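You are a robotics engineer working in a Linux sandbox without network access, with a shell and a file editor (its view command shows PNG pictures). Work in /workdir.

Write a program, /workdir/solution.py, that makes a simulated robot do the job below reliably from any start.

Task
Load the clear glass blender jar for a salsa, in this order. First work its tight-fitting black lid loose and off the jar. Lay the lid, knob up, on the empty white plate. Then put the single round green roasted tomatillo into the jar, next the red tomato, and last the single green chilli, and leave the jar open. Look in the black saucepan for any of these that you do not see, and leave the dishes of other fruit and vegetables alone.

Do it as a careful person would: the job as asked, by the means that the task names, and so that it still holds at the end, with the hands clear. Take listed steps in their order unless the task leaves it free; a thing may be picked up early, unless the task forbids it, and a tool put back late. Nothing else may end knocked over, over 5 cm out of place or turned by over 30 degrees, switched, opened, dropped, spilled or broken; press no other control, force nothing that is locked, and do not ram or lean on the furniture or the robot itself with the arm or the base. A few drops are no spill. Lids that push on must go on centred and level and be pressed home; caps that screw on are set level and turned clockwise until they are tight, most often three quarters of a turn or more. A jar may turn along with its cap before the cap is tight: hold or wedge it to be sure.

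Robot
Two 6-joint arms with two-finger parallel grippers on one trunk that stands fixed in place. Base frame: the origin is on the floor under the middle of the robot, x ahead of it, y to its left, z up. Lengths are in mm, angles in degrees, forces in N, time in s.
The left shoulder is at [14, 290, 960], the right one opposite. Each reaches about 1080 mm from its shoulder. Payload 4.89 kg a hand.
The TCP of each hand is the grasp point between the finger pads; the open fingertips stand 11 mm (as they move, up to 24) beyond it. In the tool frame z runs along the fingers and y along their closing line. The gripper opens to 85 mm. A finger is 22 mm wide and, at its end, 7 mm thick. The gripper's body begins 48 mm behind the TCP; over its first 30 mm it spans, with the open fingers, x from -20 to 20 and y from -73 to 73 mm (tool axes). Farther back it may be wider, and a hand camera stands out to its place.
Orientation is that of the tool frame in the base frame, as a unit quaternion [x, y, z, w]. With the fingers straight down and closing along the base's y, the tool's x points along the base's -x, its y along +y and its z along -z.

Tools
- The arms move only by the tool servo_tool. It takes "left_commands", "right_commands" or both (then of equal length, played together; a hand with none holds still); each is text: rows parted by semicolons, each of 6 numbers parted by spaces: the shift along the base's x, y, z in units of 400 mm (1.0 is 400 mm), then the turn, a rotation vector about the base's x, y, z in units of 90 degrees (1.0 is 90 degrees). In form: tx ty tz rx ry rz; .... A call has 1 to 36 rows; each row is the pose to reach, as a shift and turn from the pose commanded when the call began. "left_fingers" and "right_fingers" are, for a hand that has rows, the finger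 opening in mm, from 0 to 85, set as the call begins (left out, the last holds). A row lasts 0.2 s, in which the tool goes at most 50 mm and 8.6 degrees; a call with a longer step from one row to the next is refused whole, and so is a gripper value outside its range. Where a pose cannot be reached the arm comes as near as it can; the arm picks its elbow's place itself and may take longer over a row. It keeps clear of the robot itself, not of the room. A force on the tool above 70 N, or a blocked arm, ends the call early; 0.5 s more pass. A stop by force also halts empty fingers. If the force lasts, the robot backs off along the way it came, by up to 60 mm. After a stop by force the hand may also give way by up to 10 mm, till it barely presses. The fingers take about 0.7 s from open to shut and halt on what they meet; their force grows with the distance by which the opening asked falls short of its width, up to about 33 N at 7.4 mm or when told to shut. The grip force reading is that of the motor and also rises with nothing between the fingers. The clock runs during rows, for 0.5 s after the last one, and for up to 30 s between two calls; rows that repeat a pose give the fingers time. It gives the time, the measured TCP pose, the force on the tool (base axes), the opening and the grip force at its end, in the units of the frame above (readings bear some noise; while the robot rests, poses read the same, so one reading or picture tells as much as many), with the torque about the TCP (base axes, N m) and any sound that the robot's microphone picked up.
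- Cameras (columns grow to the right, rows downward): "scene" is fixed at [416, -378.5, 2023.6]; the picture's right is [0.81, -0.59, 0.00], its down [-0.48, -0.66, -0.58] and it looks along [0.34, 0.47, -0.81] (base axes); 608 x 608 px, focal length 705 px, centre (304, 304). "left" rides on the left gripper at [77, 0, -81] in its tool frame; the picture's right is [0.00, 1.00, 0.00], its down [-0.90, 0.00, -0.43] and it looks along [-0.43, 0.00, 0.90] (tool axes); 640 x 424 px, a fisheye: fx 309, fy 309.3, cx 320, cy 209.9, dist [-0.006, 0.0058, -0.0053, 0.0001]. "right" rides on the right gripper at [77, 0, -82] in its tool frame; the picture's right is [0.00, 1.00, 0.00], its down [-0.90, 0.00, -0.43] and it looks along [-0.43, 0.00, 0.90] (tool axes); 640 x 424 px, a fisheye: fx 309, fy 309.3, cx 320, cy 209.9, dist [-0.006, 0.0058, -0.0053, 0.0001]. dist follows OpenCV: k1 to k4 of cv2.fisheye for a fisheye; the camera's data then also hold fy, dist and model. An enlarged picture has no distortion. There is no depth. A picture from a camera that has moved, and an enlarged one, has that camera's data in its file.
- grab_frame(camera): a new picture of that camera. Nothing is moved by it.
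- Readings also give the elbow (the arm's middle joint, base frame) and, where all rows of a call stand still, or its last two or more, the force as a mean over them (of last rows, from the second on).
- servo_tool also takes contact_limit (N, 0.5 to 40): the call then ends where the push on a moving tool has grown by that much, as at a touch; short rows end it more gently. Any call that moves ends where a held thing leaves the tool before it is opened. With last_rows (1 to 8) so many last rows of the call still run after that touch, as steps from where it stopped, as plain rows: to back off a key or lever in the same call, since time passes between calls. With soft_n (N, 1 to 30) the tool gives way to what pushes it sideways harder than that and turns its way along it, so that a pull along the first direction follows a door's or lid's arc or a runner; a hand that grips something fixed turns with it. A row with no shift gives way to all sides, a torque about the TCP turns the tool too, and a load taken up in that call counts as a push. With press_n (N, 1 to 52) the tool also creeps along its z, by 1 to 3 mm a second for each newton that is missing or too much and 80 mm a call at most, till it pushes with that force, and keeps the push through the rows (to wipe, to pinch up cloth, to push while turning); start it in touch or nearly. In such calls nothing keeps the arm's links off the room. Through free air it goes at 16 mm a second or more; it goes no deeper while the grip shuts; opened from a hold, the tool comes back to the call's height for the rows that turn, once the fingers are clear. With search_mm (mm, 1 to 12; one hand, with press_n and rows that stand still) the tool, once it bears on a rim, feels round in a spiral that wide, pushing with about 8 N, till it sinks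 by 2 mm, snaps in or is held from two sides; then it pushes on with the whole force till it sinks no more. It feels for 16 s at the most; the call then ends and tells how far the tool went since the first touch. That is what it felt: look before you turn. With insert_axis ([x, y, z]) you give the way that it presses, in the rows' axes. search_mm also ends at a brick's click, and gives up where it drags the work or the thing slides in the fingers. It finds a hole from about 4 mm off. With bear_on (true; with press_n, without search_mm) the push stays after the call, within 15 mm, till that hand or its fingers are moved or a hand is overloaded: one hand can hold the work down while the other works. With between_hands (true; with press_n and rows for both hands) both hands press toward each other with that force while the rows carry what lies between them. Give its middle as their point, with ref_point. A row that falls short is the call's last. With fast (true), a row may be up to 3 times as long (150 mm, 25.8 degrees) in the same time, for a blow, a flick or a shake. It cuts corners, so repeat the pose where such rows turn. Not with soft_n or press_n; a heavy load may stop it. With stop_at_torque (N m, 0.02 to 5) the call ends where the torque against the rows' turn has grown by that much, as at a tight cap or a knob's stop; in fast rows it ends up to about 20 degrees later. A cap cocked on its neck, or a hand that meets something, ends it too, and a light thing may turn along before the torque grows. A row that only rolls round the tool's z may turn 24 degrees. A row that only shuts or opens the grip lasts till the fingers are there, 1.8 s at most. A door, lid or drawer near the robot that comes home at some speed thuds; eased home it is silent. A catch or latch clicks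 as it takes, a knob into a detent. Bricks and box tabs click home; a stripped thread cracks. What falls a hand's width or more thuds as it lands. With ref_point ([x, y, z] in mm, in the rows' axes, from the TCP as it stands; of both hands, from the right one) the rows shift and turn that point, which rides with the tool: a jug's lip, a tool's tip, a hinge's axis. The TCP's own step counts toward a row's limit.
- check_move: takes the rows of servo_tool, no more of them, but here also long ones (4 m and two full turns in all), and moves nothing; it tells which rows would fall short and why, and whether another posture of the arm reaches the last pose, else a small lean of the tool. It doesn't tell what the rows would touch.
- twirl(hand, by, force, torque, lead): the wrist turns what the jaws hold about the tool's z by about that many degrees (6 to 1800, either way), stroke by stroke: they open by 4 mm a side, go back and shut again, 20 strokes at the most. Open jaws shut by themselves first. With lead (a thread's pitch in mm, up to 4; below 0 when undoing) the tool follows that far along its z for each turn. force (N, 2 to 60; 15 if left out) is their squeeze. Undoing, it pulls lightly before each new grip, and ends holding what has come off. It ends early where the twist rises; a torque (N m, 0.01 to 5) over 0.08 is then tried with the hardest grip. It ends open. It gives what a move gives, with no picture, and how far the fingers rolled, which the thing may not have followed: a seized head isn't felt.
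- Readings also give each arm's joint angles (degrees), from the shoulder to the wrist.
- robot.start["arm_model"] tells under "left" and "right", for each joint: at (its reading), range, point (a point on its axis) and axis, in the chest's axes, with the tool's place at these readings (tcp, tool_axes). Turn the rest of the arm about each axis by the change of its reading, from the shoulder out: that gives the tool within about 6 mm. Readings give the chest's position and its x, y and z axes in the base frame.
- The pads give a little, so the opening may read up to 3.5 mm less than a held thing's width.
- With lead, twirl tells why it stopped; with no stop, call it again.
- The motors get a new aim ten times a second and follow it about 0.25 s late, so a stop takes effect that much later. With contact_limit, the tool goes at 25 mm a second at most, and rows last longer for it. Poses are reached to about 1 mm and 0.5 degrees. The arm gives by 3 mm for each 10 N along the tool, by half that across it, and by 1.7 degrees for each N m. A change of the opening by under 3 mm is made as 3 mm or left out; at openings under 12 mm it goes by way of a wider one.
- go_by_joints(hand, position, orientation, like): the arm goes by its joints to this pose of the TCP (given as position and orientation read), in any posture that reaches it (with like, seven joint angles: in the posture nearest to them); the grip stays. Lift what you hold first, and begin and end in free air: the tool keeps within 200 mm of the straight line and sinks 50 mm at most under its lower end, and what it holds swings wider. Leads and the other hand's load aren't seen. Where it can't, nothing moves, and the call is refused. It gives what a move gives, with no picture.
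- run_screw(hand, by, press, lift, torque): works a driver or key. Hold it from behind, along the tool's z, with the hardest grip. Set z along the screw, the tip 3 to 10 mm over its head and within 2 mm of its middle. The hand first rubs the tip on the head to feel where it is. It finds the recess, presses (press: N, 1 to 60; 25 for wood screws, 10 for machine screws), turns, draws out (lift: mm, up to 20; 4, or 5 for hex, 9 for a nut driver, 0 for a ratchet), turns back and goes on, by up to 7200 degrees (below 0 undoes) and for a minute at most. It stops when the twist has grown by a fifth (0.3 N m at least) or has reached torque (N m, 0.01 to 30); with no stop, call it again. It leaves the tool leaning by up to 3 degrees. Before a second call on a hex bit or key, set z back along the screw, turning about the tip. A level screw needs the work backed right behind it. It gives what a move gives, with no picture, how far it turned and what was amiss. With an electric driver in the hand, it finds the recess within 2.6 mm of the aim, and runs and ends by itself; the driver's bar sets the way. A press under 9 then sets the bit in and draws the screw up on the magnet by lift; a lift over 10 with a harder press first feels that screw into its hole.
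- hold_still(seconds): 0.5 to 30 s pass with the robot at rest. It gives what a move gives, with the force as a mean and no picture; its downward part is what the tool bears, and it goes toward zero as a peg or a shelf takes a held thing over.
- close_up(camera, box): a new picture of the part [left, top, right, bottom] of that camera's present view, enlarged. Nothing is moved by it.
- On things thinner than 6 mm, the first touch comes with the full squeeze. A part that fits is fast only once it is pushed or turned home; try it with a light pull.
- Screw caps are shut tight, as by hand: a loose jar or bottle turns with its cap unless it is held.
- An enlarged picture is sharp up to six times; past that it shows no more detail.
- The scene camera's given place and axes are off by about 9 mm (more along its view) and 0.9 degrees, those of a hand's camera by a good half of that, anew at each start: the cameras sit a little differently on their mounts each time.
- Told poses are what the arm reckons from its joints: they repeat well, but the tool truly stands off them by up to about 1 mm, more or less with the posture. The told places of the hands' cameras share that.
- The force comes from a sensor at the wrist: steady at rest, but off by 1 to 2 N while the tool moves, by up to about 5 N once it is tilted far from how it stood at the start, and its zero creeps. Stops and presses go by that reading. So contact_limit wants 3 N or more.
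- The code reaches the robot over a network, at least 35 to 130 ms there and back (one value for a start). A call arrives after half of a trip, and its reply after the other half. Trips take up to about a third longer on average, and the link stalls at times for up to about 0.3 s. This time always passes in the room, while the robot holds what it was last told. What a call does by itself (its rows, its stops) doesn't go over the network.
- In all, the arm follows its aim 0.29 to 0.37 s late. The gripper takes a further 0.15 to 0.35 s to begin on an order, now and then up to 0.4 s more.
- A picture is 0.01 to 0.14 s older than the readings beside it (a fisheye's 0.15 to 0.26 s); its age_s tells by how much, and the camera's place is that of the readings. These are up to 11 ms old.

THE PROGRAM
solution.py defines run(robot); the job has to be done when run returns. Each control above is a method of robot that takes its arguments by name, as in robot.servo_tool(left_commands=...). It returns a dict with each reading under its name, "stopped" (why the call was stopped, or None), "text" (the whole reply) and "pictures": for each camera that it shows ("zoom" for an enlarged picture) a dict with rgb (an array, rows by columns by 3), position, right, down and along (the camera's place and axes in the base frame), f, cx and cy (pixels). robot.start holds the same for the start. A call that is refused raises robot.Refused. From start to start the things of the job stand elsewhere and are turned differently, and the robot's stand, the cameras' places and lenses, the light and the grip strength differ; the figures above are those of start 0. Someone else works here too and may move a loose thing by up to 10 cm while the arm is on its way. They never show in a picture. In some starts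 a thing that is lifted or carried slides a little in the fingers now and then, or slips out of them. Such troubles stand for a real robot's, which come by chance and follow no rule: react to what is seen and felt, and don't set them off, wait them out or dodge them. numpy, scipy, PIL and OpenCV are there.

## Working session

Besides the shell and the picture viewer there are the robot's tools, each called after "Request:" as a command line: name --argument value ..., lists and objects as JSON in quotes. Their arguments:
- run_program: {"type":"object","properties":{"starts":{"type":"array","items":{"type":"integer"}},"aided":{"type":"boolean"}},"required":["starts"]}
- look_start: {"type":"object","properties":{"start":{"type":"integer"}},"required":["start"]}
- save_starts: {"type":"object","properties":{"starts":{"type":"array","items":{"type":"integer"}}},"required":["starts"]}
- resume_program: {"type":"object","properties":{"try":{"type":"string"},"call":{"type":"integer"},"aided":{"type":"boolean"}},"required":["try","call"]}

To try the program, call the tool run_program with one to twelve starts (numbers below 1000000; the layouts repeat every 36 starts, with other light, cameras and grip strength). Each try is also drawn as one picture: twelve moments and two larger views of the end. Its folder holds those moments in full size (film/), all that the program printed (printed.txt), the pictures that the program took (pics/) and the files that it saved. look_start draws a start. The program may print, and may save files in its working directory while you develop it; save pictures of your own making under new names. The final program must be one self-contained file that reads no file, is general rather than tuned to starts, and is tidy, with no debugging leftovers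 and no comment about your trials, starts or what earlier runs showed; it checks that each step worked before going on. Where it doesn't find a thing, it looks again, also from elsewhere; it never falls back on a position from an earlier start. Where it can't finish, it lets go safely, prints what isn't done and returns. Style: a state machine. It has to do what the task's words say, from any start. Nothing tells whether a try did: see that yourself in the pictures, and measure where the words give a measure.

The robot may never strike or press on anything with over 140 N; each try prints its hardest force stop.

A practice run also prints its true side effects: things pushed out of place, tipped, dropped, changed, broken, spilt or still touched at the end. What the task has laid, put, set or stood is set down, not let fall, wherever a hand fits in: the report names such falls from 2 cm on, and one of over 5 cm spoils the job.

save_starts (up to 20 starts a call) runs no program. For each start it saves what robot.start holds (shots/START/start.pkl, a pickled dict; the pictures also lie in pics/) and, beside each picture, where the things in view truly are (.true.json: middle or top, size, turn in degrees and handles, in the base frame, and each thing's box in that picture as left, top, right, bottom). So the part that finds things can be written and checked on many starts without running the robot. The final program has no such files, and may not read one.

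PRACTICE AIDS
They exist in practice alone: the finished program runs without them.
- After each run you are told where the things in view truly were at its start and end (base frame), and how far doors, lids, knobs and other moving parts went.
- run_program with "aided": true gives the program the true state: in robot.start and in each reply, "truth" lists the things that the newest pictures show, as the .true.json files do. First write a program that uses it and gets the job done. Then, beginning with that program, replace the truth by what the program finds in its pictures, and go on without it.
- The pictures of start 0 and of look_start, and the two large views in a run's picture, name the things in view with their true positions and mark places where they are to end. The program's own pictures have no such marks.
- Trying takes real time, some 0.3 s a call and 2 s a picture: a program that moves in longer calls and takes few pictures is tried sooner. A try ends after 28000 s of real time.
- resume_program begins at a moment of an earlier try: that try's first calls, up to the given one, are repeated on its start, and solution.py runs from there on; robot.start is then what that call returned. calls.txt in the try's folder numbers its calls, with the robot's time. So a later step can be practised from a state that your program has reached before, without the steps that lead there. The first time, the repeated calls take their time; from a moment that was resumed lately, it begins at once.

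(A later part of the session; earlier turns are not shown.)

```bash
cd /workdir && sed -n 400,740p src/g_job.py
```

```text
        self.driver.fingers(hand, held.width + (30.0 if held.kind is None else RELEASE_GAP))
        self.way_out[hand] = position + reach.way_out
        return position + frame @ held.middle

    def take(self, hand, kind, middle, spheres):
        position, frame = self.driver.pose(hand)
        spheres = np.c_[(spheres[:, :3] - position) @ frame, spheres[:, 3]]
        self.held = Held(hand, kind, (middle - position) @ frame, spheres, frame, self.driver.opening(hand))

    def grip(self, hand, least, most, what):
        """Shut the fingers on something hard and check its width."""
        self.driver.fingers(hand, 0.0)
        if not least < self.driver.opening(hand) < most:
            raise Trouble(f"the fingers missed {what}")

    def squeeze(self, hand, kind):
        """Bring the fingers up to an ingredient, then shut them by just so much that they hold it unbruised."""
        for opening in kind.width + np.array([3.0, -5.7, -11.0]):
            self.driver.fingers(hand, opening)
            if self.driver.grip_force(hand) > 3.0 + 2.0 * (opening > kind.width):
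                return
        raise Trouble(f"the fingers missed the {kind.name}")

    # ------------------------------------------------------------ the jar

    def knob_space(self, hand):
        return self.space(hand, OPEN).allowing(lid=10.0)

    def jar_grips(self, hand):
        """The room for a hand that moves the jar, and its grips: on the shut jar's knob, or on the open one's wall."""
        if self.world.lid_is_on:
            return Space(self.world, hand, OPEN, allow={"lid": 10.0}), knob_grips(self.world.knob)
        return Space(self.world, hand, WALL_OPENING), rim_grips(self.world.jar)

    def seize_jar(self, hand, plan):
        is_shut = self.world.lid_is_on
        self.rest(OTHER[hand])
        reach = self.come_near(hand, plan, self.measure_jar, OPEN if is_shut else WALL_OPENING)
        self.enter(reach)
        self.grip(hand, *((30.0, 48.0, "the knob") if is_shut else (1.5, 16.0, "the jar's wall")))
        return reach

    def leave_jar(self, hand, way_out):
        self.driver.fingers(hand, OPEN if self.world.lid_is_on else WALL_OPENING)
        self.way_out[hand] = self.driver.pose(hand)[0] + way_out
        self.back_out(hand)
        self.measure_jar(hand)

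    def pick_score(self, kind, jar):
        """How well an ingredient could be picked up with the jar at this place."""
        world = self.world.with_jar_at(jar)
        reaches = [plan_pick(Space(world, hand, OPEN), world.items[kind]) for hand in HANDS]
        return max(score_of(reach) for reach in reaches)

    def plan_slide(self, hand, shift):
        """The open jar stays upright only if it is dragged square to the wall that is gripped."""
        space, grips = self.jar_grips(hand)
        if not self.world.lid_is_on:
            grips.merit[:, np.abs(heading(ROUND) @ unit(shift)) < 0.99] = -np.inf
        here = grips.scores(*grips.rate(space))
        free = space.allowing(jar=TOUCH, handle=TOUCH, lid=TOUCH, knob=TOUCH)
        there = grips.scores(*grips.rate(free, (shift / 2, shift)))
        return grips.best(hand, np.minimum(here, there), self.driver.joints(hand))

    def shift_that_frees(self, kind):
        """A short slide of the jar after which the ingredient can be picked up well, or at least better; or None."""
        world = self.world
        best, to_beat = None, self.pick_score(kind, world.jar) + 3.0
        for length in (70.0, 100.0, 130.0):
            for shift in length * heading(np.arange(0.0, 360.0, 30.0)):
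                score = self.pick_score(kind, world.jar + shift) if world.has_room_to_slide(shift) else -np.inf
                if score > to_beat and any(self.plan_slide(hand, shift) for hand in HANDS):
                    best, to_beat = shift, score
            if best is not None and to_beat >= GOOD_SCORE + 4.0:
                break
        return best

    def slide_jar(self):
        """Slide the jar out of the way of an ingredient, or back to its place."""
        world, driver = self.world, self.driver
        shift = self.shift_that_frees(self.blocked) if self.home is None else self.home - world.jar
        if shift is None:
            self.blocked = None
            return State.CHOOSE
        hand = max(HANDS, key=lambda hand: score_of(self.plan_slide(hand, shift)))
        reach = self.seize_jar(hand, lambda: self.plan_slide(hand, shift))
        start, lift = driver.pose(hand)[0], 6.0 * UP * world.lid_is_on
        driver.line(hand, start + lift, step=3.0)
        driver.line(hand, start + lift + shift, step=9.0, contact_limit=15.0)
        driver.line(hand, at_height(driver.pose(hand)[0], start[2]), step=3.0)
        self.home = world.jar if self.home is None else self.home
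        self.world = world.with_jar_at(world.jar + (driver.pose(hand)[0] - start) * (1, 1, 0))
        self.leave_jar(hand, reach.way_out)
        return State.CHOOSE

    def turn_needed(self):
        """The least turn of the jar after which the right hand can hold its handle well."""
        world, grips = self.world, handle_grips(self.world.jar)
        scores = grips.scores(*grips.rate(Space(world, "right", 55.0, allow={"handle": TOUCH}))).max(0)
        turns = wrap(ROUND - world.handle)
        if scores[np.argmin(np.abs(turns))] >= min(scores.max() - 4.0, 6.0):
            return 0.0
        good = np.min([np.roll(scores, k) for k in (-2, 0, 2)], 0)
        turns = turns[good >= min(good.max() - 2.0, 9.0)]
        for turn in sorted(np.r_[turns, turns - 360.0 * np.sign(turns)], key=abs):
            bar = world.jar + HANDLE_R * heading(world.handle + np.linspace(0.0, turn, 40))
            sweep = bar[:, None] + (np.array(HANDLE_CORNERS)[1:3, 1:] - COUNTER_Z) * UP
            room = world.gap(sweep, "counter", "stove", "jar", "handle", "lid", "knob").min(-1)
            if room.min() >= min(HANDLE_HALF + 8.0, room[0] - 1.0):
                return turn
        raise Trouble("the handle cannot be brought within reach")

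    def stroke(self, wanted):
        """Grip the jar, turn it about its own axis toward the wanted angle and let go."""
        world, angles = self.world, {}

        def plan(hand):
            reach, angles[hand] = plan_stroke(*self.jar_grips(hand), wanted, self.driver.joints(hand))
            return reach

        hand = "left" if world.lid_is_on else max(HANDS, key=lambda hand: score_of(plan(hand)))
        reach = self.seize_jar(hand, lambda: plan(hand))
        self.driver.arc(hand, world.jar, angles[hand], turn=5.0)
        turn = angles[hand] + wrap(bearing((self.driver.pose(hand)[1] @ reach.frame.T)[:, 0]) - angles[hand])
        self.turned += turn
        world.handle = None if world.handle is None else wrap(world.handle + turn)
        self.leave_jar(hand, yawed(turn) @ reach.way_out)

    def turn_jar(self):
        self.stroke(self.turn_needed())
        return State.CHOOSE

    def turn_back(self):
        self.stroke(-self.turned)
        return State.CHOOSE

    # ------------------------------------------------------------ the lid

    def plan_knob(self, hand):
        """A grip on the knob with which the lid can also be lifted and laid on the plate."""
        world, grips = self.world, knob_grips(self.world.knob)
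        here = grips.scores(*grips.rate(self.knob_space(hand)))
        lifted = grips.scores(*grips.rate(self.knob_space(hand), (55.0 * UP,)))
        laid = knob_grips(at_height(world.plate, PLATE_WELL_Z + LID_HEIGHT))
        there = laid.scores(*laid.rate(Space(replace(world, knob=None), hand, OPEN, allow={"plate": 8.0})))
        scores = np.minimum(np.minimum(here, lifted + 6.0), there.max(1, keepdims=True) + 4.0)
        return grips.best(hand, scores, self.driver.joints(hand))

    def plan_handle(self, hand):
        world = self.world
        grips = handle_grips(world.jar)
        turn = yawed(world.handle)
        positions = world.jar + (grips.positions[:, 0] - world.jar) @ turn.T
        return best_reach(self.space(hand, 55.0), positions, turn @ grips.frames[:, 0], grips.ways_out[:, 0] @ turn.T,
                          grips.merit[:, 0], 5.0, 14.0, self.driver.joints(hand))

    def pull_lid(self):
        """The right hand holds the jar down by its handle while the left one draws the lid out by its knob."""
        world, driver = self.world, self.driver
        self.rest("left")
        self.enter(self.come_near("right", lambda: self.plan_handle("right"), self.measure_handle, 55.0))
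        self.grip("right", 9.0, 28.0, "the handle")
        self.enter(self.come_near("left", lambda: self.plan_knob("left"), self.measure_knob, OPEN))
        empty = driver.weigh("left")
        self.grip("left", 30.0, 48.0, "the knob")
        start = driver.pose("left")[0]
        self.take("left", None, world.knob, lid_spheres(world.knob))
        for rise in (22.0, 34.0):
            driver.line("left", start + rise * UP, step=4.0)
            self.check_hold("left")
            if driver.weigh("left") - empty < 4.5:
                break
        else:
            driver.line("left", start, step=4.0)
            self.held = None
            raise Trouble("it is still fast")
        world.knob = None
        self.way_out["left"] = start + 55.0 * UP
        driver.fingers("right", 55.0)
        self.back_out("left")
        self.back_out("right")
        return State.CHOOSE

    def take_lid(self):
        world, hand = self.world, "left"
        self.rest(OTHER[hand])
        self.enter(self.come_near(hand, lambda: self.plan_knob(hand), self.measure_knob, OPEN))
        self.grip(hand, 30.0, 48.0, "the knob")
        self.take(hand, None, world.knob, lid_spheres(world.knob))
        world.knob = None
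        self.way_out[hand] = self.driver.pose(hand)[0] + 55.0 * UP
        self.back_out(hand)
        return State.CHOOSE

    def lay_lid(self):
        world, held = self.world, self.held
        hand = held.hand

        def plan():
            spot = at_height(world.plate, PLATE_WELL_Z + LID_HEIGHT)
            space = self.space(hand, 70.0).allowing(plate=TOUCH, counter=8.0)
            return plan_put(space, spot[None], np.zeros(1), held.middle, held.frame, self.driver.joints(hand))

        def measure(_):
            self.go_to(OTHER[hand], *PLATE_LOOKOUT)
            plate = find_plate(self.look(*HANDS), world, world.plate)
            if plate is None:
                raise Trouble("the plate is not in sight")
            shift, world.plate = plate - world.plate, plate
            return shift

        reach = self.come_near(hand, plan, measure)
        world.knob, self.lid_has_slipped = self.lower(reach), False
        self.way_out[hand] -= 50.0 * reach.frame[:, 2]
        self.back_out(hand)
        self.measure_knob(hand)
        return State.CHOOSE

    # ------------------------------------------------------------ the ingredients

    def pick(self):
        world = self.world
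        kind = self.blocked if world.lid_is_on else self.remaining()[0]
        if kind not in world.items:
            raise Trouble(f"the {kind.name} has not been found")

        def worth(hand):
            reach = plan_pick(Space(world, hand, OPEN), world.items[kind])
            if reach is None:
                return -np.inf
            delivers = world.lid_is_on or plan_drop(Space(world, hand, OPEN), kind, np.zeros(3)) is not None
            return reach.score + 30.0 * delivers

        def plan():
            """Clutter is mapped generously, so a hand that finds no other grip may come nearer to it."""
            spaces = (self.space(hand).allowing(clutter=nearer) for nearer in (0.0, 8.0, 16.0))
            reaches = (plan_pick(space, world.items[kind], self.driver.joints(hand)) for space in spaces)
            return next(filter(None, reaches), None)

        hand = max(HANDS, key=worth)
        self.rest(OTHER[hand])
        reach = self.come_near(hand, plan, lambda _: self.measure_item(hand, kind), spread_for(kind))
        self.enter(reach)
        self.squeeze(hand, kind)
        item = world.items.pop(kind)
        self.take(hand, kind, item.middle, item.spheres())
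        self.back_out(hand)
        return State.CHOOSE

    def deliver(self):
        world, held = self.world, self.held
        hand, kind = held.hand, held.kind

        def plan():
            return plan_drop(self.space(hand), kind, held.middle, self.driver.joints(hand))

        if plan() is None:
            return State.SET_DOWN
        reach = self.come_near(hand, plan, self.measure_jar)
        self.enter(reach)
        self.held, self.released = None, kind
        self.driver.fingers(hand, held.width + RELEASE_GAP)
        self.back_out(hand)
        return State.PEEK

    def peek(self):
        """See whether the next ingredient of the recipe lies in the jar."""
        world, kind = self.world, self.remaining()[0]
        for _ in range(2):
            views = self.look_from(plan_peek)
            jar = find_jar(views, world, world.jar) if views else None
            if jar is None:
                break
            shift, world.jar = jar - world.jar, jar
            if norm(shift) < 25.0:
                if is_in_jar(kind, views[0], world):
                    self.loaded.append(kind)
                    self.released = None
                    return State.CHOOSE
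                break
        return State.SURVEY

    def set_down(self):
        """Lay the ingredient on a free spot of the counter from which it can be brought to the jar."""
        world, held = self.world, self.held
        hand, kind = held.hand, held.kind
        x, y = grid(world.corner[0] + np.arange(60, 330, 30), world.corner[1] + np.arange(70, 700, 30))
        spots = np.c_[x, y, np.full(len(x), COUNTER_Z + kind.height / 2)]
        later = world if self.home is None else world.with_jar_at(self.home)
        room = np.minimum(*(w.gap(spots + 60.0 * UP, "counter", "stove") for w in (world, later)))
        room = np.minimum(room, world.gap(spots, "counter"))
        taker = max(HANDS, key=lambda h: -norm(later.jar - arm_base(h)))
        merit = 0.1 * np.minimum(room, 120.0) - 0.05 * np.maximum(norm(spots - arm_base(taker)) - 780.0, 0.0)
        merit -= 0.01 * norm(spots - self.driver.pose(hand)[0])
        spots, merit = spots[room > 50.0], merit[room > 50.0]
        space = self.space(hand, kind.width + RELEASE_GAP).allowing(counter=6.0)
        reach = plan_put(space, spots, merit, held.middle, held.frame, self.driver.joints(hand))
        if reach is None:
            raise Trouble("there is no free spot")
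        self.go(hand, reach.before, reach.frame)
        core = (self.driver.pose(hand)[1] @ (held.spheres[-1, :3] - held.spheres[0, :3]))
        world.items[kind] = Item(kind, self.lower(reach), bearing(core))
        self.back_out(hand)
        self.blocked = None
        return State.CHOOSE

    # ------------------------------------------------------------ ending and recovering

    def check(self):
        """With both hands clear, see that the lid still lies on the plate."""
        self.survey()
        return State.DONE if self.world.lid_is_laid else State.CHOOSE

    def let_go(self):
        for hand in self.free_hands():
            if self.way_out[hand] is not None:
                self.driver.fingers(hand, min(self.driver.opening(hand) + 25.0, OPEN))
                self.back_out(hand)

    def recover(self):
        self.let_go()
        self.way_is_checked = False
        if not self.cameras:
            return State.CALIBRATE
        is_lost = self.held is None and self.remaining() and self.remaining()[0] not in self.world.items
        return State.PEEK if is_lost and self.world.lid_is_laid else State.SURVEY

    def give_up(self):
        """Set down what is held, let go and draw both hands back."""
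        endings = [self.set_down if self.held.kind else self.lay_lid] if self.held is not None else []
        for ending in endings + [self.let_go] + [lambda hand=hand: self.rest(hand) for hand in HANDS]:
            try:
                ending()
            except Trouble as trouble:
                print(f"While giving up: {trouble}.")
        return State.DONE


def run(robot):
    Job(robot).run()
```

```bash
cd /workdir && cat dev/mock.py && cat dev/mockall.sh && cat dev/hook_log.py && cat dev/w5.py dev/w6.py dev/w7.py dev/ed.py
```

```text
import sys,copy,io,contextlib,os,time; sys.path.insert(0,'/workdir/dev')
import util, numpy as np, glob
src=''.join(open(f).read() for f in sorted(glob.glob('/workdir/src/[a-g]_*.py')))+open('/workdir/dev/hook_log.py').read()+open('/workdir/dev/hook_truth.py').read()
src+='''
_MOCK=True
'''
os.makedirs('/tmp/mock',exist_ok=True); open('/tmp/mock/sol.py','w').write(src)
MODE=os.environ.get('MODE')
class Mock:
    class Refused(Exception): pass
    def __init__(s,i,M,seed=0):
        s.M=M; s.start=util.start(i); s.T=copy.deepcopy(util.truth(i)); s.start['truth']=copy.deepcopy(list(s.T.values()))
        s.r={k:v for k,v in s.start.items() if k not in('pictures','truth')}; s.att={}; s.lidon=True; s.clock=0
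        s.rng=np.random.default_rng(seed); s.done=False; s.note=''; s.T0=copy.deepcopy(s.T); s.victim=s.rng.choice(['roasted tomatillo','plum tomato','jalapeno chilli'])
    def pose(s,h): return np.array(s.r[h+'_position']),s.M['Rotation'].from_quat(s.r[h+'_orientation']).as_matrix()
    def reply(s):
        s.r['clock']=s.clock; return {**copy.deepcopy(s.r),'truth':copy.deepcopy(list(s.T.values()))}
    def grab_frame(s,camera): return {'pictures':{camera:s.pose(camera)},'truth':copy.deepcopy(list(s.T.values()))}
    def free(s,c,r,skip):
        M=s.M; w=M['_R'].job.world; o=M['_off'](); ax=M['_jar']()[0]
        ok=c[0]>648+o[0]+r*0.7 and c[1]>-35+o[1]+r*0.7 and c[0]<1230+o[0]-r
        for m,rr in [(s.T['enamel plate']['centre'],106),(s.T['jalapeno chilli']['centre'],30 if skip!='chilli' else -99),(ax,52 if skip!='jar' else -99)]+[(p[0],p[1]) for p in w.clutter]:
            ok&=np.linalg.norm(np.subtract(m[:2],c[:2]))>r+rr
        return ok
    def trouble(s,h,P1):
        M=s.M; rng=s.rng
        if MODE=='jar' and not s.done and not s.lidon and 'blender jar' not in s.att.values() and M['_R'].state=='lay_lid':
            s.done=True; ax=M['_jar']()[0]
            for _ in range(200):
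                d=rng.uniform(50,100)*M['heading'](rng.uniform(0,360))
                if s.free(ax+d,60,'jar'): break
            else: return
            t=s.T['blender jar']; t['centre']=list(t['centre']+d); t['handles']=[list(t['handles'][0]+d)]; s.note='jar %s>%s'%(ax[:2].astype(int),(ax+d)[:2].astype(int))
        n=s.att.get(h)
        if MODE=='slip' and not s.done and n==s.victim and M['_R'].state=='deliver':
            s.done=True; t=s.T[n]; a=np.array(s.T0[n]['centre']); b=M['_jar']()[0]; w=M['_R'].job.world
            for _ in range(200):
                c=a+rng.uniform(0,0.8)*(b-a)+rng.normal(0,45,3); r=np.linalg.norm((c-w.pan)[:2])
                if (s.free(c,22,'chilli' if 'chilli' in n else '') or c[1]<w.corner[1]-45 and c[0]>w.corner[0]+60 and not 72<r<135) and (n=='plum tomato' or np.linalg.norm((c-s.T['plum tomato']['centre'])[:2])>50): break
            c[2]=w.ground(c)+{'j':11,'p':25,'r':17}[n[0]]; t['centre']=list(c); t['yaw']=rng.uniform(-180,180); s.att.pop(h); s.r[h+'_grip_force']=0
            s.note='%s %s jar %s pan %s'%(n.split()[1],c.astype(int),b[:2].astype(int),w.pan[:2].astype(int))
    def hold_still(s,seconds): return s.reply()
    def servo_tool(s,**kw):
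        M=s.M; Rot=M['Rotation']; h='left' if 'left_commands' in kw else 'right'
        rows=np.array([[float(v) for v in r.split()] for r in kw[h+'_commands'].split(';')]); assert len(rows)<=36
        p,R=s.pose(h); P=np.vstack([p,p+rows[:,:3]*400]); Q=np.concatenate([[R],Rot.from_rotvec(rows[:,3:]*90,degrees=True).as_matrix()@R])
        assert np.linalg.norm(np.diff(P,axis=0),axis=1).max()<=50, np.linalg.norm(np.diff(P,axis=0),axis=1)
        assert M['turn_between'](Q[1:],Q[:-1]).max()<=8.6, M['turn_between'](Q[1:],Q[:-1])
        q=M['joints_for'](h,P,Q); assert np.isfinite(q).all() and (np.abs(q[:,5])<175).all(), q
        s.clock+=0.2*len(rows)+0.8+(np.linalg.norm(P[-1]-p)/25 if 'contact_limit' in kw else 0)
        f=kw.get(h+'_fingers')
        if f is not None:
            w=None; name=None
            J=s.T['blender jar']; ax=np.array(J['handles'][0])-106.7*M['heading'](J['yaw'])
            for n,wd,c in (('blender lid',39.5,s.T['blender lid']['handles'][0]),('blender jar',16,J['handles'][0]),('roasted tomatillo',36,None),('plum tomato',46.5,None),('jalapeno chilli',26,None)):
                c=s.T[n]['centre'] if c is None else c
                if np.linalg.norm(p-c)<25: w,name=wd,n
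            if w is None and abs(np.linalg.norm((p-ax)[:2])-70)<7 and 1110<p[2]<1146: w,name=6,'blender jar'
            if w is not None and f<w: s.r[h+'_opening']=w; s.r[h+'_grip_force']=min(25,3*(w-f)); s.att[h]=name
            else:
                s.r[h+'_opening']=f; s.r[h+'_grip_force']=0; n=s.att.pop(h,None)
                if n and 'blender' not in n and s.T[n]['centre'][2]>1050: s.T[n]['centre'][2]=940
        P1,Q1=P[-1].copy(),Q[-1]
        if kw.get('contact_limit',99)<5 and h in s.att and P1[2]<990: P1[2]+=6
        D=Q1@R.T; names=[s.att[h]] if h in s.att else []
        if names==['blender lid'] and s.lidon:
            if len(s.att)==2 and P1[2]>p[2]+10: s.lidon=False
            else: names.append('blender jar')
        for n in names:
            t=s.T[n]; t['centre']=list(P1+D@(np.array(t['centre'])-p)); t['yaw']=M['bearing'](D@M['heading'](t['yaw']))
            if 'handles' in t: t['handles']=[list(P1+D@(np.array(t['handles'][0])-p))]
        s.trouble(h,P1)
        s.r[h+'_position']=[round(float(v),1) for v in P1]; s.r[h+'_orientation']=list(Rot.from_matrix(Q1).as_quat())
        q=M['joints_for'](h,P1,Q1); s.r[h+'_joint angles']=[q[0],q[1],0,*q[2:]]
        return s.reply()
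import pickle
MAPS=pickle.load(open('/workdir/dev/maps.pkl','rb'))
os.chdir('/tmp/mock')
for i in ([int(a) for a in sys.argv[1:]] or range(36)):
    M={'__name__':'__main__'}; exec(compile(src,'/tmp/mock/sol.py','exec'),M); m=Mock(i%36,M,i); b=io.StringIO()
    if MAPS:
        c=[v for k,v in MAPS.items() if int(k.split('start')[1])==i] or [v for k,v in MAPS.items() if int(k.split('start')[1])%36==i%36]
        if c: M['find_clutter']=lambda views,world,c=c[i//36%len(c)]: c
    if os.environ.get('NOISE'):
        rng=np.random.default_rng(i); f0=M['find_item']; co=M['find_corner']; dc=np.r_[rng.normal(0,4,2),0]; dm=np.r_[rng.normal(0,4,2),0]; cl=M['find_clutter']
        def fi(kind,*a,f0=f0,M=M,rng=rng):
            it=f0(kind,*a)
            if it is not None: it.middle=it.middle+np.r_[rng.normal(0,2.5,2),0]-(7*M['heading'](it.yaw) if kind.name=='chilli' else 0); it.yaw+=rng.normal(0,5)
            return it
        M['find_item']=fi; M['find_corner']=lambda v,co=co,dc=dc: co(v)+dc
        M['find_clutter']=lambda v,w,cl=cl,dm=dm,dr=rng.uniform(-2,8): [(p+dm,r+dr,t) for p,r,t in cl(v,w)]
    with contextlib.redirect_stdout(b): M['run'](m)
    o=b.getvalue(); open(f'/tmp/mock/{i}.txt','w').write(o)
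    L=o.splitlines()
    if MODE:
        bad=[l for l in L if l.startswith(('Could','Not done','While','Trace')) and 'left the fingers' not in l or 'Error' in l]
        print(i,m.note,'slides',o.count('STATE slide_jar'),'|',*sorted(set(bad)),L[-1][4:],flush=True); continue
    print(i,' '.join(l.split()[1] for l in L if l.startswith('STATE'))[:260]); print('    ',*[l for l in L if not l.startswith(('STATE','  #'))][-6:],sep=' / ',flush=True)
#!/bin/bash
cd /workdir; A=(${@:-$(seq 0 35)}); a=(); b=(); for i in "${!A[@]}"; do if ((i%2)); then a+=(${A[$i]}); else b+=(${A[$i]}); fi; done
(timeout 560 python dev/mock.py ${b[@]} > /tmp/o0 2>&1 & ([ ${#a[@]} -gt 0 ] && timeout 560 python dev/mock.py ${a[@]} || true) > /tmp/o1 2>&1; wait)
cat /tmp/o0 /tmp/o1 | sed 's/calibrate survey //; s/pick deliver peek/PDP/g; s/The jar is loaded and open. . END//; s/ check survey//; s/pull_lid lay_lid/LID/' | paste - - | sort -n | cut -c1-330


# ======================= DEV: logging =======================
import pickle as _pk, time as _tm, traceback as _tb
_N={TOMATILLO:'roasted tomatillo',TOMATO:'plum tomato',CHILLI:'jalapeno chilli'}
_print=print; _TR=[]
def print(*a,**k):
    _TR.append(' '.join(str(x) for x in a))
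    if not _TR[-1].startswith(('  ','STATE')) or _MOCK: _print(*a,**k)
_MOCK=False
class _Rob:
    def __init__(s,r):
        s.r=r; s.start=r.start; s.Refused=r.Refused; s.n=0; s.truth={}; s.log=[]; s.clock=0; s.job=None; s.note(r.start,'start',{})
    def note(s,r,name,kw):
        s.clock=r.get('clock',s.clock); ch=[]
        for t in r.get('truth') or []:
            o=s.truth.get(t['name'])
            if o and 'yaw' in t and 'tilt' in t and t['name']!='lid' and 'centre' in t:
                d=np.linalg.norm(np.subtract(o['centre'],t['centre']))
                if d>2.5 or abs(wrap(o['yaw']-t['yaw']))>3 or abs(o['tilt']-t['tilt'])>1.5: ch.append('%s %s y%d t%d'%(t['name'].split()[-1],[int(v) for v in t['centre']],t['yaw'],t['tilt']))
            s.truth[t['name']]=t
        e={'n':s.n,'name':name,'kw':{k:v for k,v in kw.items() if 'commands' not in k},'truth':dict(s.truth),'r':{k:v for k,v in r.items() if k not in('pictures','text','truth')}}
        s.log.append(e)
        if name=='servo_tool':
            h='left' if 'left_commands' in kw else 'right'
            print('  #%d %.1f %s rows%d'%(s.n,s.clock,h[0],kw[h+'_commands'].count(';')+1),e['kw'] or '',r[h+'_position'],'F',r[h+'_wrist_force'],'op',r[h+'_opening'],r[h+'_grip_force'],(r['stopped'] or '')[8:75],r.get('heard') or '',*(['|']+ch if ch else []))
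        else: print('  #%d %s'%(s.n,name),*kw.values(),*(['|']+ch if ch else []))
    def __getattr__(s,name):
        f=getattr(s.r,name)
        def g(**kw):
            s.n+=1; r=f(**kw); s.note(r,name,kw); return r
        return g
_R=None
def _wrapstate(name):
    f=getattr(Job,name)
    def g(self,*a,**k):
        print('STATE',name,'t=%.0f'%_R.clock); _R.state=name; return f(self,*a,**k)
    setattr(Job,name,g)
for _n in ('calibrate','peek','survey','slide_jar','turn_jar','pull_lid','take_lid','lay_lid','pick','deliver','set_down','turn_back','check','recover','give_up'): _wrapstate(_n)
_look0=Job.look
def _look(self,*cams):
    import copy,sys
    out=[]
    for c in cams:
        out+=_look0(self,c)
        _R.log[-1].update(why=sys._getframe(1).f_code.co_name,state=_R.state,errors={h:c.mount_error for h,c in self.cameras.items()},casts={h:c.cast for h,c in self.cameras.items()},aims={h:c.aim_error for h,c in self.cameras.items()},readings={k:v for k,v in self.driver.readings.items() if k not in('pictures','text','truth','arm_model')},
            load={h:self.load(h) for h in HANDS},held=None if self.held is None else (self.held.hand,self.held.kind and self.held.kind.name,self.held.middle),loaded=[k.name for k in self.loaded],
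            world={k:copy.deepcopy(getattr(self.world,k)) for k in ('jar','handle','knob','plate','pan','corner','clutter')},items={k.name:(i.middle,i.yaw) for k,i in self.world.items.items()})
    return out
Job.look=_look
_good=good; _SC=[]
def good(found,least):
    _SC.append(found[1]); return _good(found,least)
def _truth_of(name,a):
    T=_R.truth
    try:
        if name=='find_knob': return np.array(T['blender lid']['handles'][0])
        if name=='find_plate': return np.array(T['enamel plate']['centre'])
        if name=='find_jar': return np.array(T['blender jar']['handles'][0])-106.7*heading(T['blender jar']['yaw'])
        if name=='find_pan': return np.array(T['saucepan']['centre'])-85.2*heading(T['saucepan']['yaw'])
        if name=='find_handle': return T['blender jar']['yaw']
        if name=='find_item': return np.array(T[_N[a[0]]]['centre'])
    except KeyError: pass
def _wrapfind(name):
    f=globals()[name]
    def g(*a):
        _SC.clear(); r=f(*a); t=_truth_of(name,a); x=r.middle if isinstance(r,Item) else r; e=''
        if x is not None and t is not None:
            e=wrap(x-t) if name=='find_handle' else norm((x-t)[:2]); e='err %.0f%s'%(e,' BIG' if abs(e)>13 else '')
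        print('  SEE',name,a[0].name if isinstance(a[0],Kind) else '',x if x is None or name=='is_in_jar' else np.round(x,1),'yaw %.0f'%r.yaw if isinstance(r,Item) else '',*np.round(_SC,2),e); return r
    globals()[name]=g
for _n in ('find_mount_error','find_aim_error','find_corner','find_pan','find_plate','find_jar','find_knob','find_handle','find_item','is_in_jar'): _wrapfind(_n)
def run(robot):
    global _R
    _R=_Rob(robot); t=_tm.process_time()
    try:
        _R.job=Job(_R); _R.job.run()
    except Exception: _TR.append(_tb.format_exc()); _print(_tb.format_exc().splitlines()[-1][:150])
    finally:
        _pk.dump(_R.log,open('log.pkl','wb'))
        print('END clock %.0f calls %d cpu %.0f troubles %d'%(_R.clock,_R.n,_tm.process_time()-t,sum(_R.job.troubles.values())))
        open('trace.txt','w').write('\n'.join(_TR)+'\n')
exec(open('/workdir/dev/vis.py').read())
np.set_printoptions(precision=0,suppress=True)
def selfgap(h,q,op):
    m,r=body_spheres(h,q,op); arm=slice(5,19); hand=slice(28,None)
    d=norm(m[hand,None]-m[arm])-r[hand,None]-r[arm]; i=np.unravel_index(d.argmin(),d.shape); return d.min(),i
allq=[]
for run in data.runs('0[12]*,03[01]*'):
    L=pickle.load(open(f'/workdir/runs/{run}/log.pkl','rb'))
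    for e in L:
        if e['name']!='servo_tool': continue
        for h in HANDS:
            q=np.array(e['r'][h+'_joint angles'])[[0,1,3,4,5,6]]; op=e['r'][h+'_opening']
            k=e['r'].get(h+' hand out of reach, approached as far as the arm can')
            g=selfgap(h,q,op); allq.append((g[0],run,e['n'],h,q))
            if k: print(run,e['n'],h,q,op,'gap %.0f'%g[0],g[1],k[:110])
allq.sort(key=lambda a:a[0]); seen=set()
for a in allq[:400]:
    if a[1] not in seen and len(seen)<12: seen.add(a[1]); print('%.0f'%a[0],*a[1:])
exec(open('/workdir/dev/vis.py').read())
O=pickle.load(open('/workdir/runs/033_start193/self.pkl','rb'))
def selfgap(h,q,op):
    m,r=body_spheres(h,q,op); arm=slice(5,16); hand=slice(27,None)
    d=norm(m[hand,None]-m[arm])-r[hand,None]-r[arm]; i=np.unravel_index(d.argmin(),d.shape); return d.min(),i
for op in (85,55,25):
    R=[o for o in O if o[0]==op]; rolls=sorted({o[2] for o in R}); print(op,'   ',' '.join('%4d'%r for r in rolls))
    for nod in sorted({o[1] for o in R}):
        out=[]
        for o in R:
            if o[1]!=nod: continue
            if o[3] is None: out.append('%4s'%('>%d'%min(selfgap('right',np.array([-25,10,60,nod,t,o[2]]),op)[0] for t in range(104,167,2))))
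            else: out.append('%4d'%selfgap('right',o[3],op)[0])
        print('%5d '%nod,' '.join(out))
exec(open('/workdir/dev/vis.py').read())
np.set_printoptions(precision=0,suppress=True)
A=[]
for run in data.runs('01[5-9]*,02*,03[01]*'):
    L=pickle.load(open(f'/workdir/runs/{run}/log.pkl','rb')); best=None
    for e in L:
        if e['name']!='servo_tool': continue
        (m,r),(m2,r2)=[body_spheres(h,np.array(e['r'][h+'_joint angles'])[[0,1,3,4,5,6]],e['r'][h+'_opening']) for h in HANDS]
        d=norm(m[:,None]-m2)-r[:,None]-r2; i=np.unravel_index(d.argmin(),d.shape)
        if run=='030_start172' and 40<e['n']<52: print(e['n'],round(d.min()),[int(x) for x in i])
        if best is None or d.min()<best[0]: best=(round(d.min()),run,e['n'],[int(x) for x in i])
    A.append(best)
for a in sorted(A)[:14]: print(a)
def edit(p,*pairs):
    p='/workdir/'+p; s=open(p).read()
    for a,b in pairs:
        assert s.count(a)==1,(s.count(a),a)
        s=s.replace(a,b)
    open(p,'w').write(s)
def between(p,a,b,new):
    p='/workdir/'+p; s=open(p).read(); i=s.index(a); j=len(s) if b is None else s.index(b,i)
    open(p,'w').write(s[:i]+new+s[j:])
```

```bash
cd /workdir && cat src/e_see.py
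```

```text
# ---------------------------------------------------------------- pictures

# A tone weighs the logarithms of red, green and blue, so that a clear step across an edge comes to about 1.
LIGHT = np.array([1.0, 1.0, 1.0])
COOL = np.array([-12.0, 0.0, 12.0])
BLURS = (0.8, 1.5, 3.0, 6.0)
NEAR = 300.0  # what is seen from farther off than this counts for less


@dataclass
class Edge:
    """Part of the outline of a thing, for each of many guesses of its place."""
    points: np.ndarray
    outward: np.ndarray     # unit vectors across the edge and across the line of sight
    weight: np.ndarray
    tones: tuple            # the inside exceeds the outside in at least one of them


@dataclass
class Camera:
    """What is peculiar to a hand's camera."""
    mount_error: tuple = (0.0, 0.0, 0.0)  # how far it sits off its told place, in its own axes
    aim_error: tuple = (0.0, 0.0)         # how many pixels off the picture's middle its told line of sight lies
    cast: tuple = (0.0, 0.0, 0.0)         # the logarithms of the colour that it gives the counter


class View:
    """A picture from a hand's camera."""

    def __init__(self, picture, camera):
        self.rgb = picture["rgb"].astype(np.float32)
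        self.logs = [np.log(cv2.GaussianBlur(self.rgb, (0, 0), blur) + 12.0) - np.float32(camera.cast)
                     for blur in BLURS]
        self.focal = np.array([picture["f"], picture["fy"]])
        self.centre = np.array([picture["cx"], picture["cy"]]) + camera.aim_error
        self.dist = np.r_[picture["dist"][::-1], 1.0]
        self.axes = np.array([picture["right"], picture["down"], picture["along"]], float)
        self.place = picture["position"] + camera.mount_error @ self.axes
        height, width = self.rgb.shape[:2]
        rows, columns = np.mgrid[:height, :width]
        self.offsets = (np.stack([columns, rows], -1) - self.centre) / self.focal
        self.clear = (norm(self.offsets) < 1.02).astype(np.float32)

    def project(self, points):
        local = (points - self.place) @ self.axes.T
        aside = np.maximum(np.hypot(local[..., 0], local[..., 1]), 1e-6)
        angle = np.arctan2(aside, local[..., 2])
        angle *= np.polyval(self.dist, np.minimum(angle, 1.3) ** 2)
        return self.centre + self.focal * local[..., :2] * (angle / aside)[..., None]

    def cover(self, middles, radii):
        """A picture that is 1 where these spheres are."""
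        offsets = self.offsets[2::4, 2::4]
        angle = norm(offsets)[..., None]
        rays = np.concatenate([offsets * np.sinc(angle / np.pi), np.cos(angle)], -1) @ self.axes
        to = middles - self.place
        apart = norm(to) > radii + 20.0
        covered = (rays @ to[apart].T > np.sqrt(dot(to, to)[apart] - radii[apart] ** 2)).any(-1)
        return cv2.resize(covered.astype(np.float32), self.clear.shape[::-1])

    def hide(self, middles, radii):
        self.clear *= 1.0 - self.cover(middles, radii)

    @staticmethod
    def sample(image, pixels):
        flat = pixels.reshape(-1, 2).astype(np.float32)
        values = cv2.remap(image, np.resize(flat, (len(flat) // 4096 + 1, 4096, 2)), None, cv2.INTER_LINEAR)
        return values.reshape(-1, *image.shape[2:])[:len(flat)].reshape(pixels.shape[:-1] + image.shape[2:])

    def sees(self, points):
        return self.sample(self.clear, self.project(points)) > 0.99

    def colour(self, points):
        """Logarithms of red, green and blue where the points are."""
        return self.sample(self.logs[1], self.project(points))

    def steps(self, edge, slack):
        """How clear a step there is within `slack` of each point of an edge, and the points' weights."""
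        distance = norm(edge.points - self.place)
        pixel = distance[..., None] / self.focal[0]
        reach = np.maximum(slack, 1.2 * pixel)
        logs = self.logs[np.searchsorted(BLURS[1:], 0.8 * np.median(reach / pixel))]
        inside, outside = (self.project(edge.points + side * reach * edge.outward) for side in (-1.0, 1.0))
        seen = np.minimum(self.sample(self.clear, inside), self.sample(self.clear, outside)) > 0.99
        step = (self.sample(logs, inside) - self.sample(logs, outside)) @ np.transpose(edge.tones)
        return np.tanh(step.max(-1)), seen * edge.weight * np.minimum(NEAR / distance, 1.0)


# ---------------------------------------------------------------- fitting outlines to pictures

def across(view, points, tangent, outward):
    normal = unit(np.cross(tangent, points - view.place))
    return normal * np.sign(dot(normal, outward))[..., None]


def ring_edge(view, middles, radius, weight, tones, count=48, face=0):
    """A level circle. With face 1 (-1), only where it bounds the outline of a cylinder whose top (bottom) it is."""
    outward = heading(np.arange(count) * 360.0 / count)
    points = middles[:, None] + radius * outward
    sight = view.place - points
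    used = (dot(sight, outward) > 0.0) != (face * sight[..., 2] > 0.0) if face else np.ones(points.shape[:2])
    return Edge(points, across(view, points, np.cross(UP, outward), outward), used * weight / count, tones)


def side_edges(view, starts, ends, radii, weight, tones, count=10):
    """The two sides of a round bar or cone."""
    axis, length = unit(ends - starts)[:, None], norm(ends - starts)[:, None]
    to_camera = (view.place - starts)[:, None]
    along = dot(to_camera, axis)
    radial = to_camera - along[..., None] * axis
    cos = (radii[0] + (radii[1] - radii[0]) * along / length) / np.maximum(norm(radial), 1e-6)
    side, share = grid([-1, 1], (np.arange(count) + 0.5) / count)
    sin = side * np.sqrt(np.maximum(1.0 - cos ** 2, 0.0))
    outward = cos[..., None] * unit(radial) + sin[..., None] * np.cross(axis, unit(radial))
    rise = length[..., None] * axis + (radii[1] - radii[0]) * outward
    points = starts[:, None] + radii[0] * outward + share[:, None] * rise
    return Edge(points, across(view, points, rise, outward), (np.abs(sin) > 0.2) * weight / (2 * count), tones)


def oval_edge(view, middles, yaws, size, weight, tones, count=28):
    """The outline of an ellipsoid that lies level."""
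    sight = unit(middles - view.place)
    right = unit(np.cross(view.axes[1], sight))
    circle = heading(np.arange(count) * 360.0 / count)[:, :2] @ np.stack([right, np.cross(sight, right)], 1)
    half = yawed(yaws) * np.asarray(size) / 2
    stretched = circle @ half
    points = middles[:, None] + unit(stretched) @ np.swapaxes(half, 1, 2)
    return Edge(points, circle, norm(np.roll(points, 1, 1) - points) * weight / (np.pi * np.mean(size)), tones)


def match(views, outline, guesses, slack):
    """How well the outline at each guess matches the views: near 1 if it is wholly seen and all its edges are clear."""
    scores = []
    for first in range(0, len(guesses), 1000):
        total, seen = 0.0, 0.2
        for view in views:
            for edge in outline(view, guesses[first:first + 1000]):
                steps, weights = view.steps(edge, slack)
                total, seen = total + dot(steps, weights), seen + weights.sum(-1)
        scores.append(total / seen)
    return np.concatenate(scores)


def fit(views, outline, guesses, spacing, slack, keep=6):
    """The best match (its parameters and score), refined from the best of the guesses, which lie `spacing` apart."""
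    spacing = np.asarray(spacing, float)
    if not len(guesses):
        return None, 0.0
    scores, picks = match(views, outline, guesses, slack), []
    for _ in range(keep):
        picks.append(guesses[np.argmax(scores)])
        scores[(np.abs(guesses - picks[-1]) <= 2.5 * spacing + 1e-6).all(-1)] = -np.inf
    picks = np.array(picks)
    nudges = np.stack(grid(*([-2, -1, 0, 1, 2] if step else [0] for step in spacing)), -1) * spacing
    for shrink in (0.5, 0.25, 0.12, 0.06):
        guesses = picks[:, None] + shrink * nudges
        scores = match(views, outline, guesses.reshape(-1, len(spacing)), max(shrink, 0.25) * slack)
        scores = scores.reshape(len(picks), -1)
        order = np.argsort(-scores.max(-1))[:max(len(picks) // 2, 1)]
        picks = guesses[order, scores[order].argmax(-1)]
    return picks[0], scores.max()


def places(low, high, z, step):
    """Guesses all over a level rectangle."""
    return np.stack(grid(np.arange(low[0], high[0], step), np.arange(low[1], high[1], step), [z]), -1)


def places_about(point, reach, step):
    return places(point - reach, point + reach + 1.0, point[2], step)


# ---------------------------------------------------------------- the things' outlines

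# Edges of an open finger in the tool frame: start, end, the way from their dark side to their light one, point count.
PAD_EDGES = (((-10.2, 42.1, 8.0), (-10.2, 42.1, -26.9), (0, -1, 0), 12),
             ((-10.2, 42.1, 8.0), (10.2, 42.1, 8.0), (0, 0, 1), 10),
             ((10.2, 44.6, 8.0), (10.2, 44.6, -26.9), (0, 1, 0), 12),
             ((10.2, 49.8, 0.0), (10.2, 49.8, -26.9), (0, -1, 0), 8),
             ((10.2, 42.1, 8.0), (10.2, 49.8, 8.0), (0, 0, 1), 5),
             ((10.2, 44.6, -26.9), (10.2, 49.8, -26.9), (0, 0, 1), 5))


def pad_outline(view, mount_errors):
    """The hand's own open fingers, as its camera would see them if it sat so far off its told place."""
    points, tangents, outward = [], [], []
    for mirror in ((1, 1, 1), (1, -1, 1)):
        for *edge, count in PAD_EDGES:
            start, end, lighter = np.array(edge) * mirror
            points += list(np.linspace(start, end, 2 * count + 1)[1::2] - CAMERA_PLACE)
            tangents += [end - start] * count
            outward += [lighter] * count
    points, tangents, outward = (np.array(a) @ CAMERA_AXES.T @ view.axes for a in (points, tangents, outward))
    points = view.place + points - mount_errors[:, None] @ view.axes
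    return [Edge(points, across(view, points, tangents, outward), np.full(len(tangents), 1 / len(tangents)), (-LIGHT,))]


def lid_outline(view, knobs):
    dark, white = (-LIGHT, COOL), (LIGHT,)
    return [ring_edge(view, knobs - 19.3 * UP, LID_R - 3.0, 0.7, dark, face=1),
            ring_edge(view, knobs - 29.5 * UP, LID_R - 0.7, 0.7, dark, face=-1),
            ring_edge(view, knobs + 4.0 * UP, KNOB_R - 0.4, 0.3, white, 20, 1),
            ring_edge(view, knobs - 4.0 * UP, KNOB_R - 0.4, 0.3, white, 20, -1)]


def body_outline(view, feet):
    return [side_edges(view, feet + 70.0 * UP, feet + 222.0 * UP, (56.5, 70.5), 0.5, (COOL,), 16),
            side_edges(view, feet + 3.0 * UP, feet + 30.0 * UP, (48.0, 48.0), 0.15, (-LIGHT, COOL), 4),
            ring_edge(view, feet + 2.0 * UP, COLLAR_R - 1.0, 0.5, (-LIGHT, COOL), 32, -1),
            ring_edge(view, feet + 30.0 * UP, COLLAR_R - 0.5, 0.5, (LIGHT,), 32, -1)]


def open_jar_outline(view, feet):
    rim = feet + (RIM_Z + 1.0 - COUNTER_Z) * UP
    from_above = norm((feet - view.place)[:, :2])[:, None] < RIM_R + 25.0
    return body_outline(view, feet) + [ring_edge(view, rim, RIM_R - 0.5, 0.6, (COOL,), 64, 1),
                                       ring_edge(view, rim, RIM_R - 4.5, 0.2, (-COOL,), 48, -1),
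                                       ring_edge(view, feet + 30.0 * UP, 42.5, 0.5 * from_above, (-1.5 * LIGHT,), 32)]


def shut_jar_outline(view, feet):
    return body_outline(view, feet) + lid_outline(view, feet + (KNOB_Z - COUNTER_Z) * UP)


def handle_outline(view, guesses):
    """For guesses of the jar's foot and the handle's bearing."""
    corners = [guesses[:, :3] + out * heading(guesses[:, 3]) + (z - COUNTER_Z) * UP for out, z in HANDLE_CORNERS]
    return [side_edges(view, a, b, (8.0, 8.0), weight, (COOL, 2.0 * LIGHT), count)
            for a, b, weight, count in zip(corners, corners[1:], (0.2, 0.6, 0.2), (4, 12, 4))]


def plate_outline(view, middles):
    return [ring_edge(view, middles + 18.5 * UP, PLATE_R, 1.0, (COOL, 2.0 * LIGHT))]


def pan_outline(view, middles):
    return [ring_edge(view, middles + (PAN_Z - PAN_FLOOR_Z) * UP, PAN_R - 1.0, 1.0, (COOL, 2 * LIGHT, -2 * LIGHT), 64)]


def border_edge(view, starts, run, outward, tones, count=30):
    points = starts[:, None] + np.linspace(0.0, 1.0, count)[:, None] * run
    return Edge(points, across(view, points, run, outward), np.full(count, 1.0 / count), tones)


def worktop_outline(view, corners):
    """For guesses of the corner where the counter's front meets the stove."""
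    ahead, left = np.eye(3)[:2]
    return [border_edge(view, corners + 60.0 * left, 600.0 * left, -ahead, (LIGHT,)),
            border_edge(view, corners + (90.0, -38.0, 20.0), 450.0 * ahead, left, (-LIGHT,)),
            border_edge(view, corners + (50.0, -60.0, 20.0), -400.0 * left, -ahead, (-LIGHT,))]


# ---------------------------------------------------------------- finding the things

MOVED = 120.0  # how far from its last known place a thing is looked for in a single near view


def search_area(world, near, z, step):
    if near is not None:
        return places_about(at_height(near, z), MOVED, step)
    return places(world.corner + (20.0, -520.0, 0.0), world.corner + (560.0, 1020.0, 0.0), z, step)


def good(found, least):
    return found[0] if found[1] >= least else None


def find_again(find, views, world, before):
    """Look for a thing about its last known place, and then everywhere."""
    place = None if before is None else find(views, world, before)
    return find(views, world) if place is None else place


def find_mount_error(views):
    guesses = np.stack(grid(*[np.arange(-18.0, 18.1, 1.5)] * 3), -1)
    return good(fit(views, pad_outline, guesses, (1.5, 1.5, 1.5), 1.2), 0.15)


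def find_aim_error(views):
    """For two views from one place, rolled against each other: the shift of both pictures that makes them agree."""
    rays = np.stack(grid(*[np.linspace(-0.6, 0.6, 70)] * 2, [1.0]), -1) @ views[0].axes
    points = views[0].place + 600.0 * unit(rays)
    points = points[views[0].sees(points) & views[1].sees(points)]
    guesses = np.stack(grid(*[np.arange(-12.0, 12.1, 0.5)] * 2), -1)
    details = (np.tanh(10.0 * (view.logs[1] - view.logs[2]).mean(-1)) for view in views)
    a, b = (unit(view.sample(d, view.project(points) + guesses[:, None])) for view, d in zip(views, details))
    return good((guesses[np.argmax(dot(a, b))], dot(a, b).max()), 0.4)


def find_corner(views):
    guesses = places((COUNTER_X, -500.0), (900.0, 300.0), COUNTER_Z, 12.0)
    return good(fit(views, worktop_outline, guesses, (12.0, 12.0, 0.0), 12.0), 0.3)


def find_cast(views, corner):
    counter = places(corner + 20.0, corner + (400.0, 800.0, 0.0), COUNTER_Z, 15.0)
    return np.median(np.vstack([view.colour(counter[view.sees(counter)]) for view in views]), 0)


def find_pan(views, world, near=None):
    guesses = search_area(world, near, PAN_FLOOR_Z, 6.0)
    return good(fit(views, pan_outline, guesses[guesses[:, 1] < world.corner[1] - 60.0], (6.0, 6.0, 0.0), 6.0), 0.42)


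def find_plate(views, world, near=None):
    guesses = search_area(world, near, COUNTER_Z, 10.0)
    guesses = guesses[guesses[:, 1] > world.corner[1] + 50.0]
    return good(fit(views, plate_outline, guesses, (10.0, 10.0, 0.0), 10.0), 0.33)


def find_jar(views, world, near=None):
    guesses = search_area(world, near, COUNTER_Z, 7.0)
    outline = shut_jar_outline if world.lid_is_on else open_jar_outline
    return good(fit(views, outline, guesses[guesses[:, 1] > world.corner[1]], (7.0, 7.0, 0.0), 7.0), 0.23)


def find_knob(views, world, near=None):
    """The lid's knob, on the jar or lying knob up anywhere on the worktop."""
    guesses = search_area(world, near, KNOB_Z, 7.0)
    lying = np.c_[guesses[:, :2], world.ground(guesses) + LID_HEIGHT]
    if near is None:
        guesses = np.vstack([guesses[guesses[:, 1] > world.corner[1]], lying])
    elif near[2] < RIM_Z:
        guesses = lying
    return good(fit(views, lid_outline, guesses, (7.0, 7.0, 0.0), 7.0), 0.4)


def find_handle(views, world):
    guesses = np.c_[np.tile(world.jar, (120, 1)), np.arange(-180.0, 180.0, 3.0)]
    found = good(fit(views, handle_outline, guesses, (0.0, 0.0, 0.0, 3.0), 6.0), 0.25)
    return None if found is None else wrap(found[3])


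def has_colour(kind, logs):
    """Whether these colours could be the ingredient's."""
    red, yellow = logs[..., 0] - logs[..., 1], logs[..., 1] - logs[..., 2]
    return (kind.reds[0] < red) & (red < kind.reds[1]) & (kind.yellows[0] < yellow) & (yellow < kind.yellows[1])


def colour_share(kind, view, middles):
    """How much of the picture round each point has the ingredient's colour."""
    ball = np.stack(grid(*[[-0.17 * kind.width, 0.17 * kind.width]] * 3), -1)
    points = middles[:, None] + np.vstack([ball, 0.3 * kind.width * np.eye(3), -0.3 * kind.width * np.eye(3)])
    return (view.sees(points) & has_colour(kind, view.colour(points))).mean(-1)


def is_masked(view, world, spots):
    """Whether clutter or the jar's contents are seen in the place of these spots."""
    sight = spots + np.linspace(0.0, 0.6, 25)[:, None, None] * (view.place - spots)
    gaps = [post_distance(sight, middle, radius - 12.0, top) for middle, radius, top in world.clutter]
    gaps.append(post_distance(sight, world.jar, COLLAR_R - 4.0, COLLAR_Z if world.lid_is_on else CONTENTS_Z))
    return np.min(gaps, (0, 1)) < 0.0


def find_item(kind, views, world, near=None):
    """An ingredient that lies outside the jar."""
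    spots = search_area(world, near, 0.0, 5.0)
    spots[:, 2] = world.ground(spots) + kind.height / 2
    for other in world.without(kind).items.values():
        spots = spots[other.distance(spots) > 0.4 * kind.width]
    yaws, size = np.arange(0.0, 180.0, 20.0 if kind.is_long else 180.0), (kind.length, kind.width, kind.height)

    def outline(view, guesses):
        return [oval_edge(view, guesses[:, :3], guesses[:, 3], size, 1.0, (np.array(kind.tone),))]

    best = None, 0.0
    for view in views:
        likely = spots[has_colour(kind, view.colour(spots))]
        likely = likely[colour_share(kind, view, likely) > 0.55]
        likely = likely[~is_masked(view, world, likely)]
        guesses = np.c_[np.repeat(likely, len(yaws), 0), np.tile(yaws, len(likely))]
        found, score = fit([view], outline, guesses, (5.0, 5.0, 0.0, 20.0 * kind.is_long), 7.0)
        if score > best[1] and colour_share(kind, view, found[None, :3])[0] > 0.45:
            best = found, score
    found = good(best, 0.4)
    return None if found is None else Item(kind, found[:3], found[3])


def is_in_jar(kind, view, world):
    """For a view down through the jar's mouth."""
    spots = np.vstack([places_about(at_height(world.jar, z), 42.0, 4.0) for z in (COLLAR_Z + 20.0, CONTENTS_Z - 15.0)])
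    spots = spots[norm(spots[:, :2] - world.jar[:2]) < 42.0]
    return colour_share(kind, view, spots).max() > 0.55


def stands_out(view, counter):
    """A picture that is 1 where something else than the bare counter (these points) is shown."""
    change = view.logs[1] - np.median(view.colour(counter[view.sees(counter)]), 0)
    light = change.mean(-1)
    mask = (norm(change - light[..., None]) > 0.15) | (light < -0.75) | (np.hypot(*np.gradient(light)) > 0.04)
    mask = cv2.morphologyEx(mask.astype(np.uint8), cv2.MORPH_CLOSE, np.ones((7, 7)))
    _, patches, sizes, _ = cv2.connectedComponentsWithStats(1 - mask)
    return np.maximum(mask, sizes[patches, cv2.CC_STAT_AREA] < 1500).astype(np.float32)


def find_clutter(views, world, step=5.0):
    """The unknown things on the counter: upright cylinders that fill the places which no view shows to be empty."""
    xs, ys = np.arange(20.0, 600.0, step), np.arange(20.0, 900.0, step)
    feet = world.corner + np.stack(grid(xs, ys, [0.0]), -1)
    points = feet + np.array([8.0, 22.0, 40.0, 65.0, 95.0])[:, None, None] * UP
    filled, witnesses = np.ones(points.shape[:2], bool), 0
    for view in views:
        seen = view.sees(points) & (view.sample(view.cover(*jar_spheres(world.jar)), view.project(points)) < 0.5)
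        if seen.any():
            filled &= ~seen | (view.sample(stands_out(view, feet), view.project(points)) > 0.5)
            witnesses = witnesses + seen
    is_unknown = world.gap(points[0], "counter", "stove", "clutter") > 12.0
    filled = (is_unknown & ((filled & (witnesses >= 2)).mean(0) > 0.7)).reshape(len(xs), len(ys))
    radii = step * cv2.distanceTransform(filled.astype(np.uint8), cv2.DIST_L2, 5).ravel().clip(0.0, 12.0)
    posts = []
    while radii.max() > 22.0:
        middle, radius = feet[np.argmax(radii)], radii.max()
        posts.append((middle, radius, CLUTTER_Z))
        radii[norm(feet - middle) < radius] = 0.0
    return posts
```

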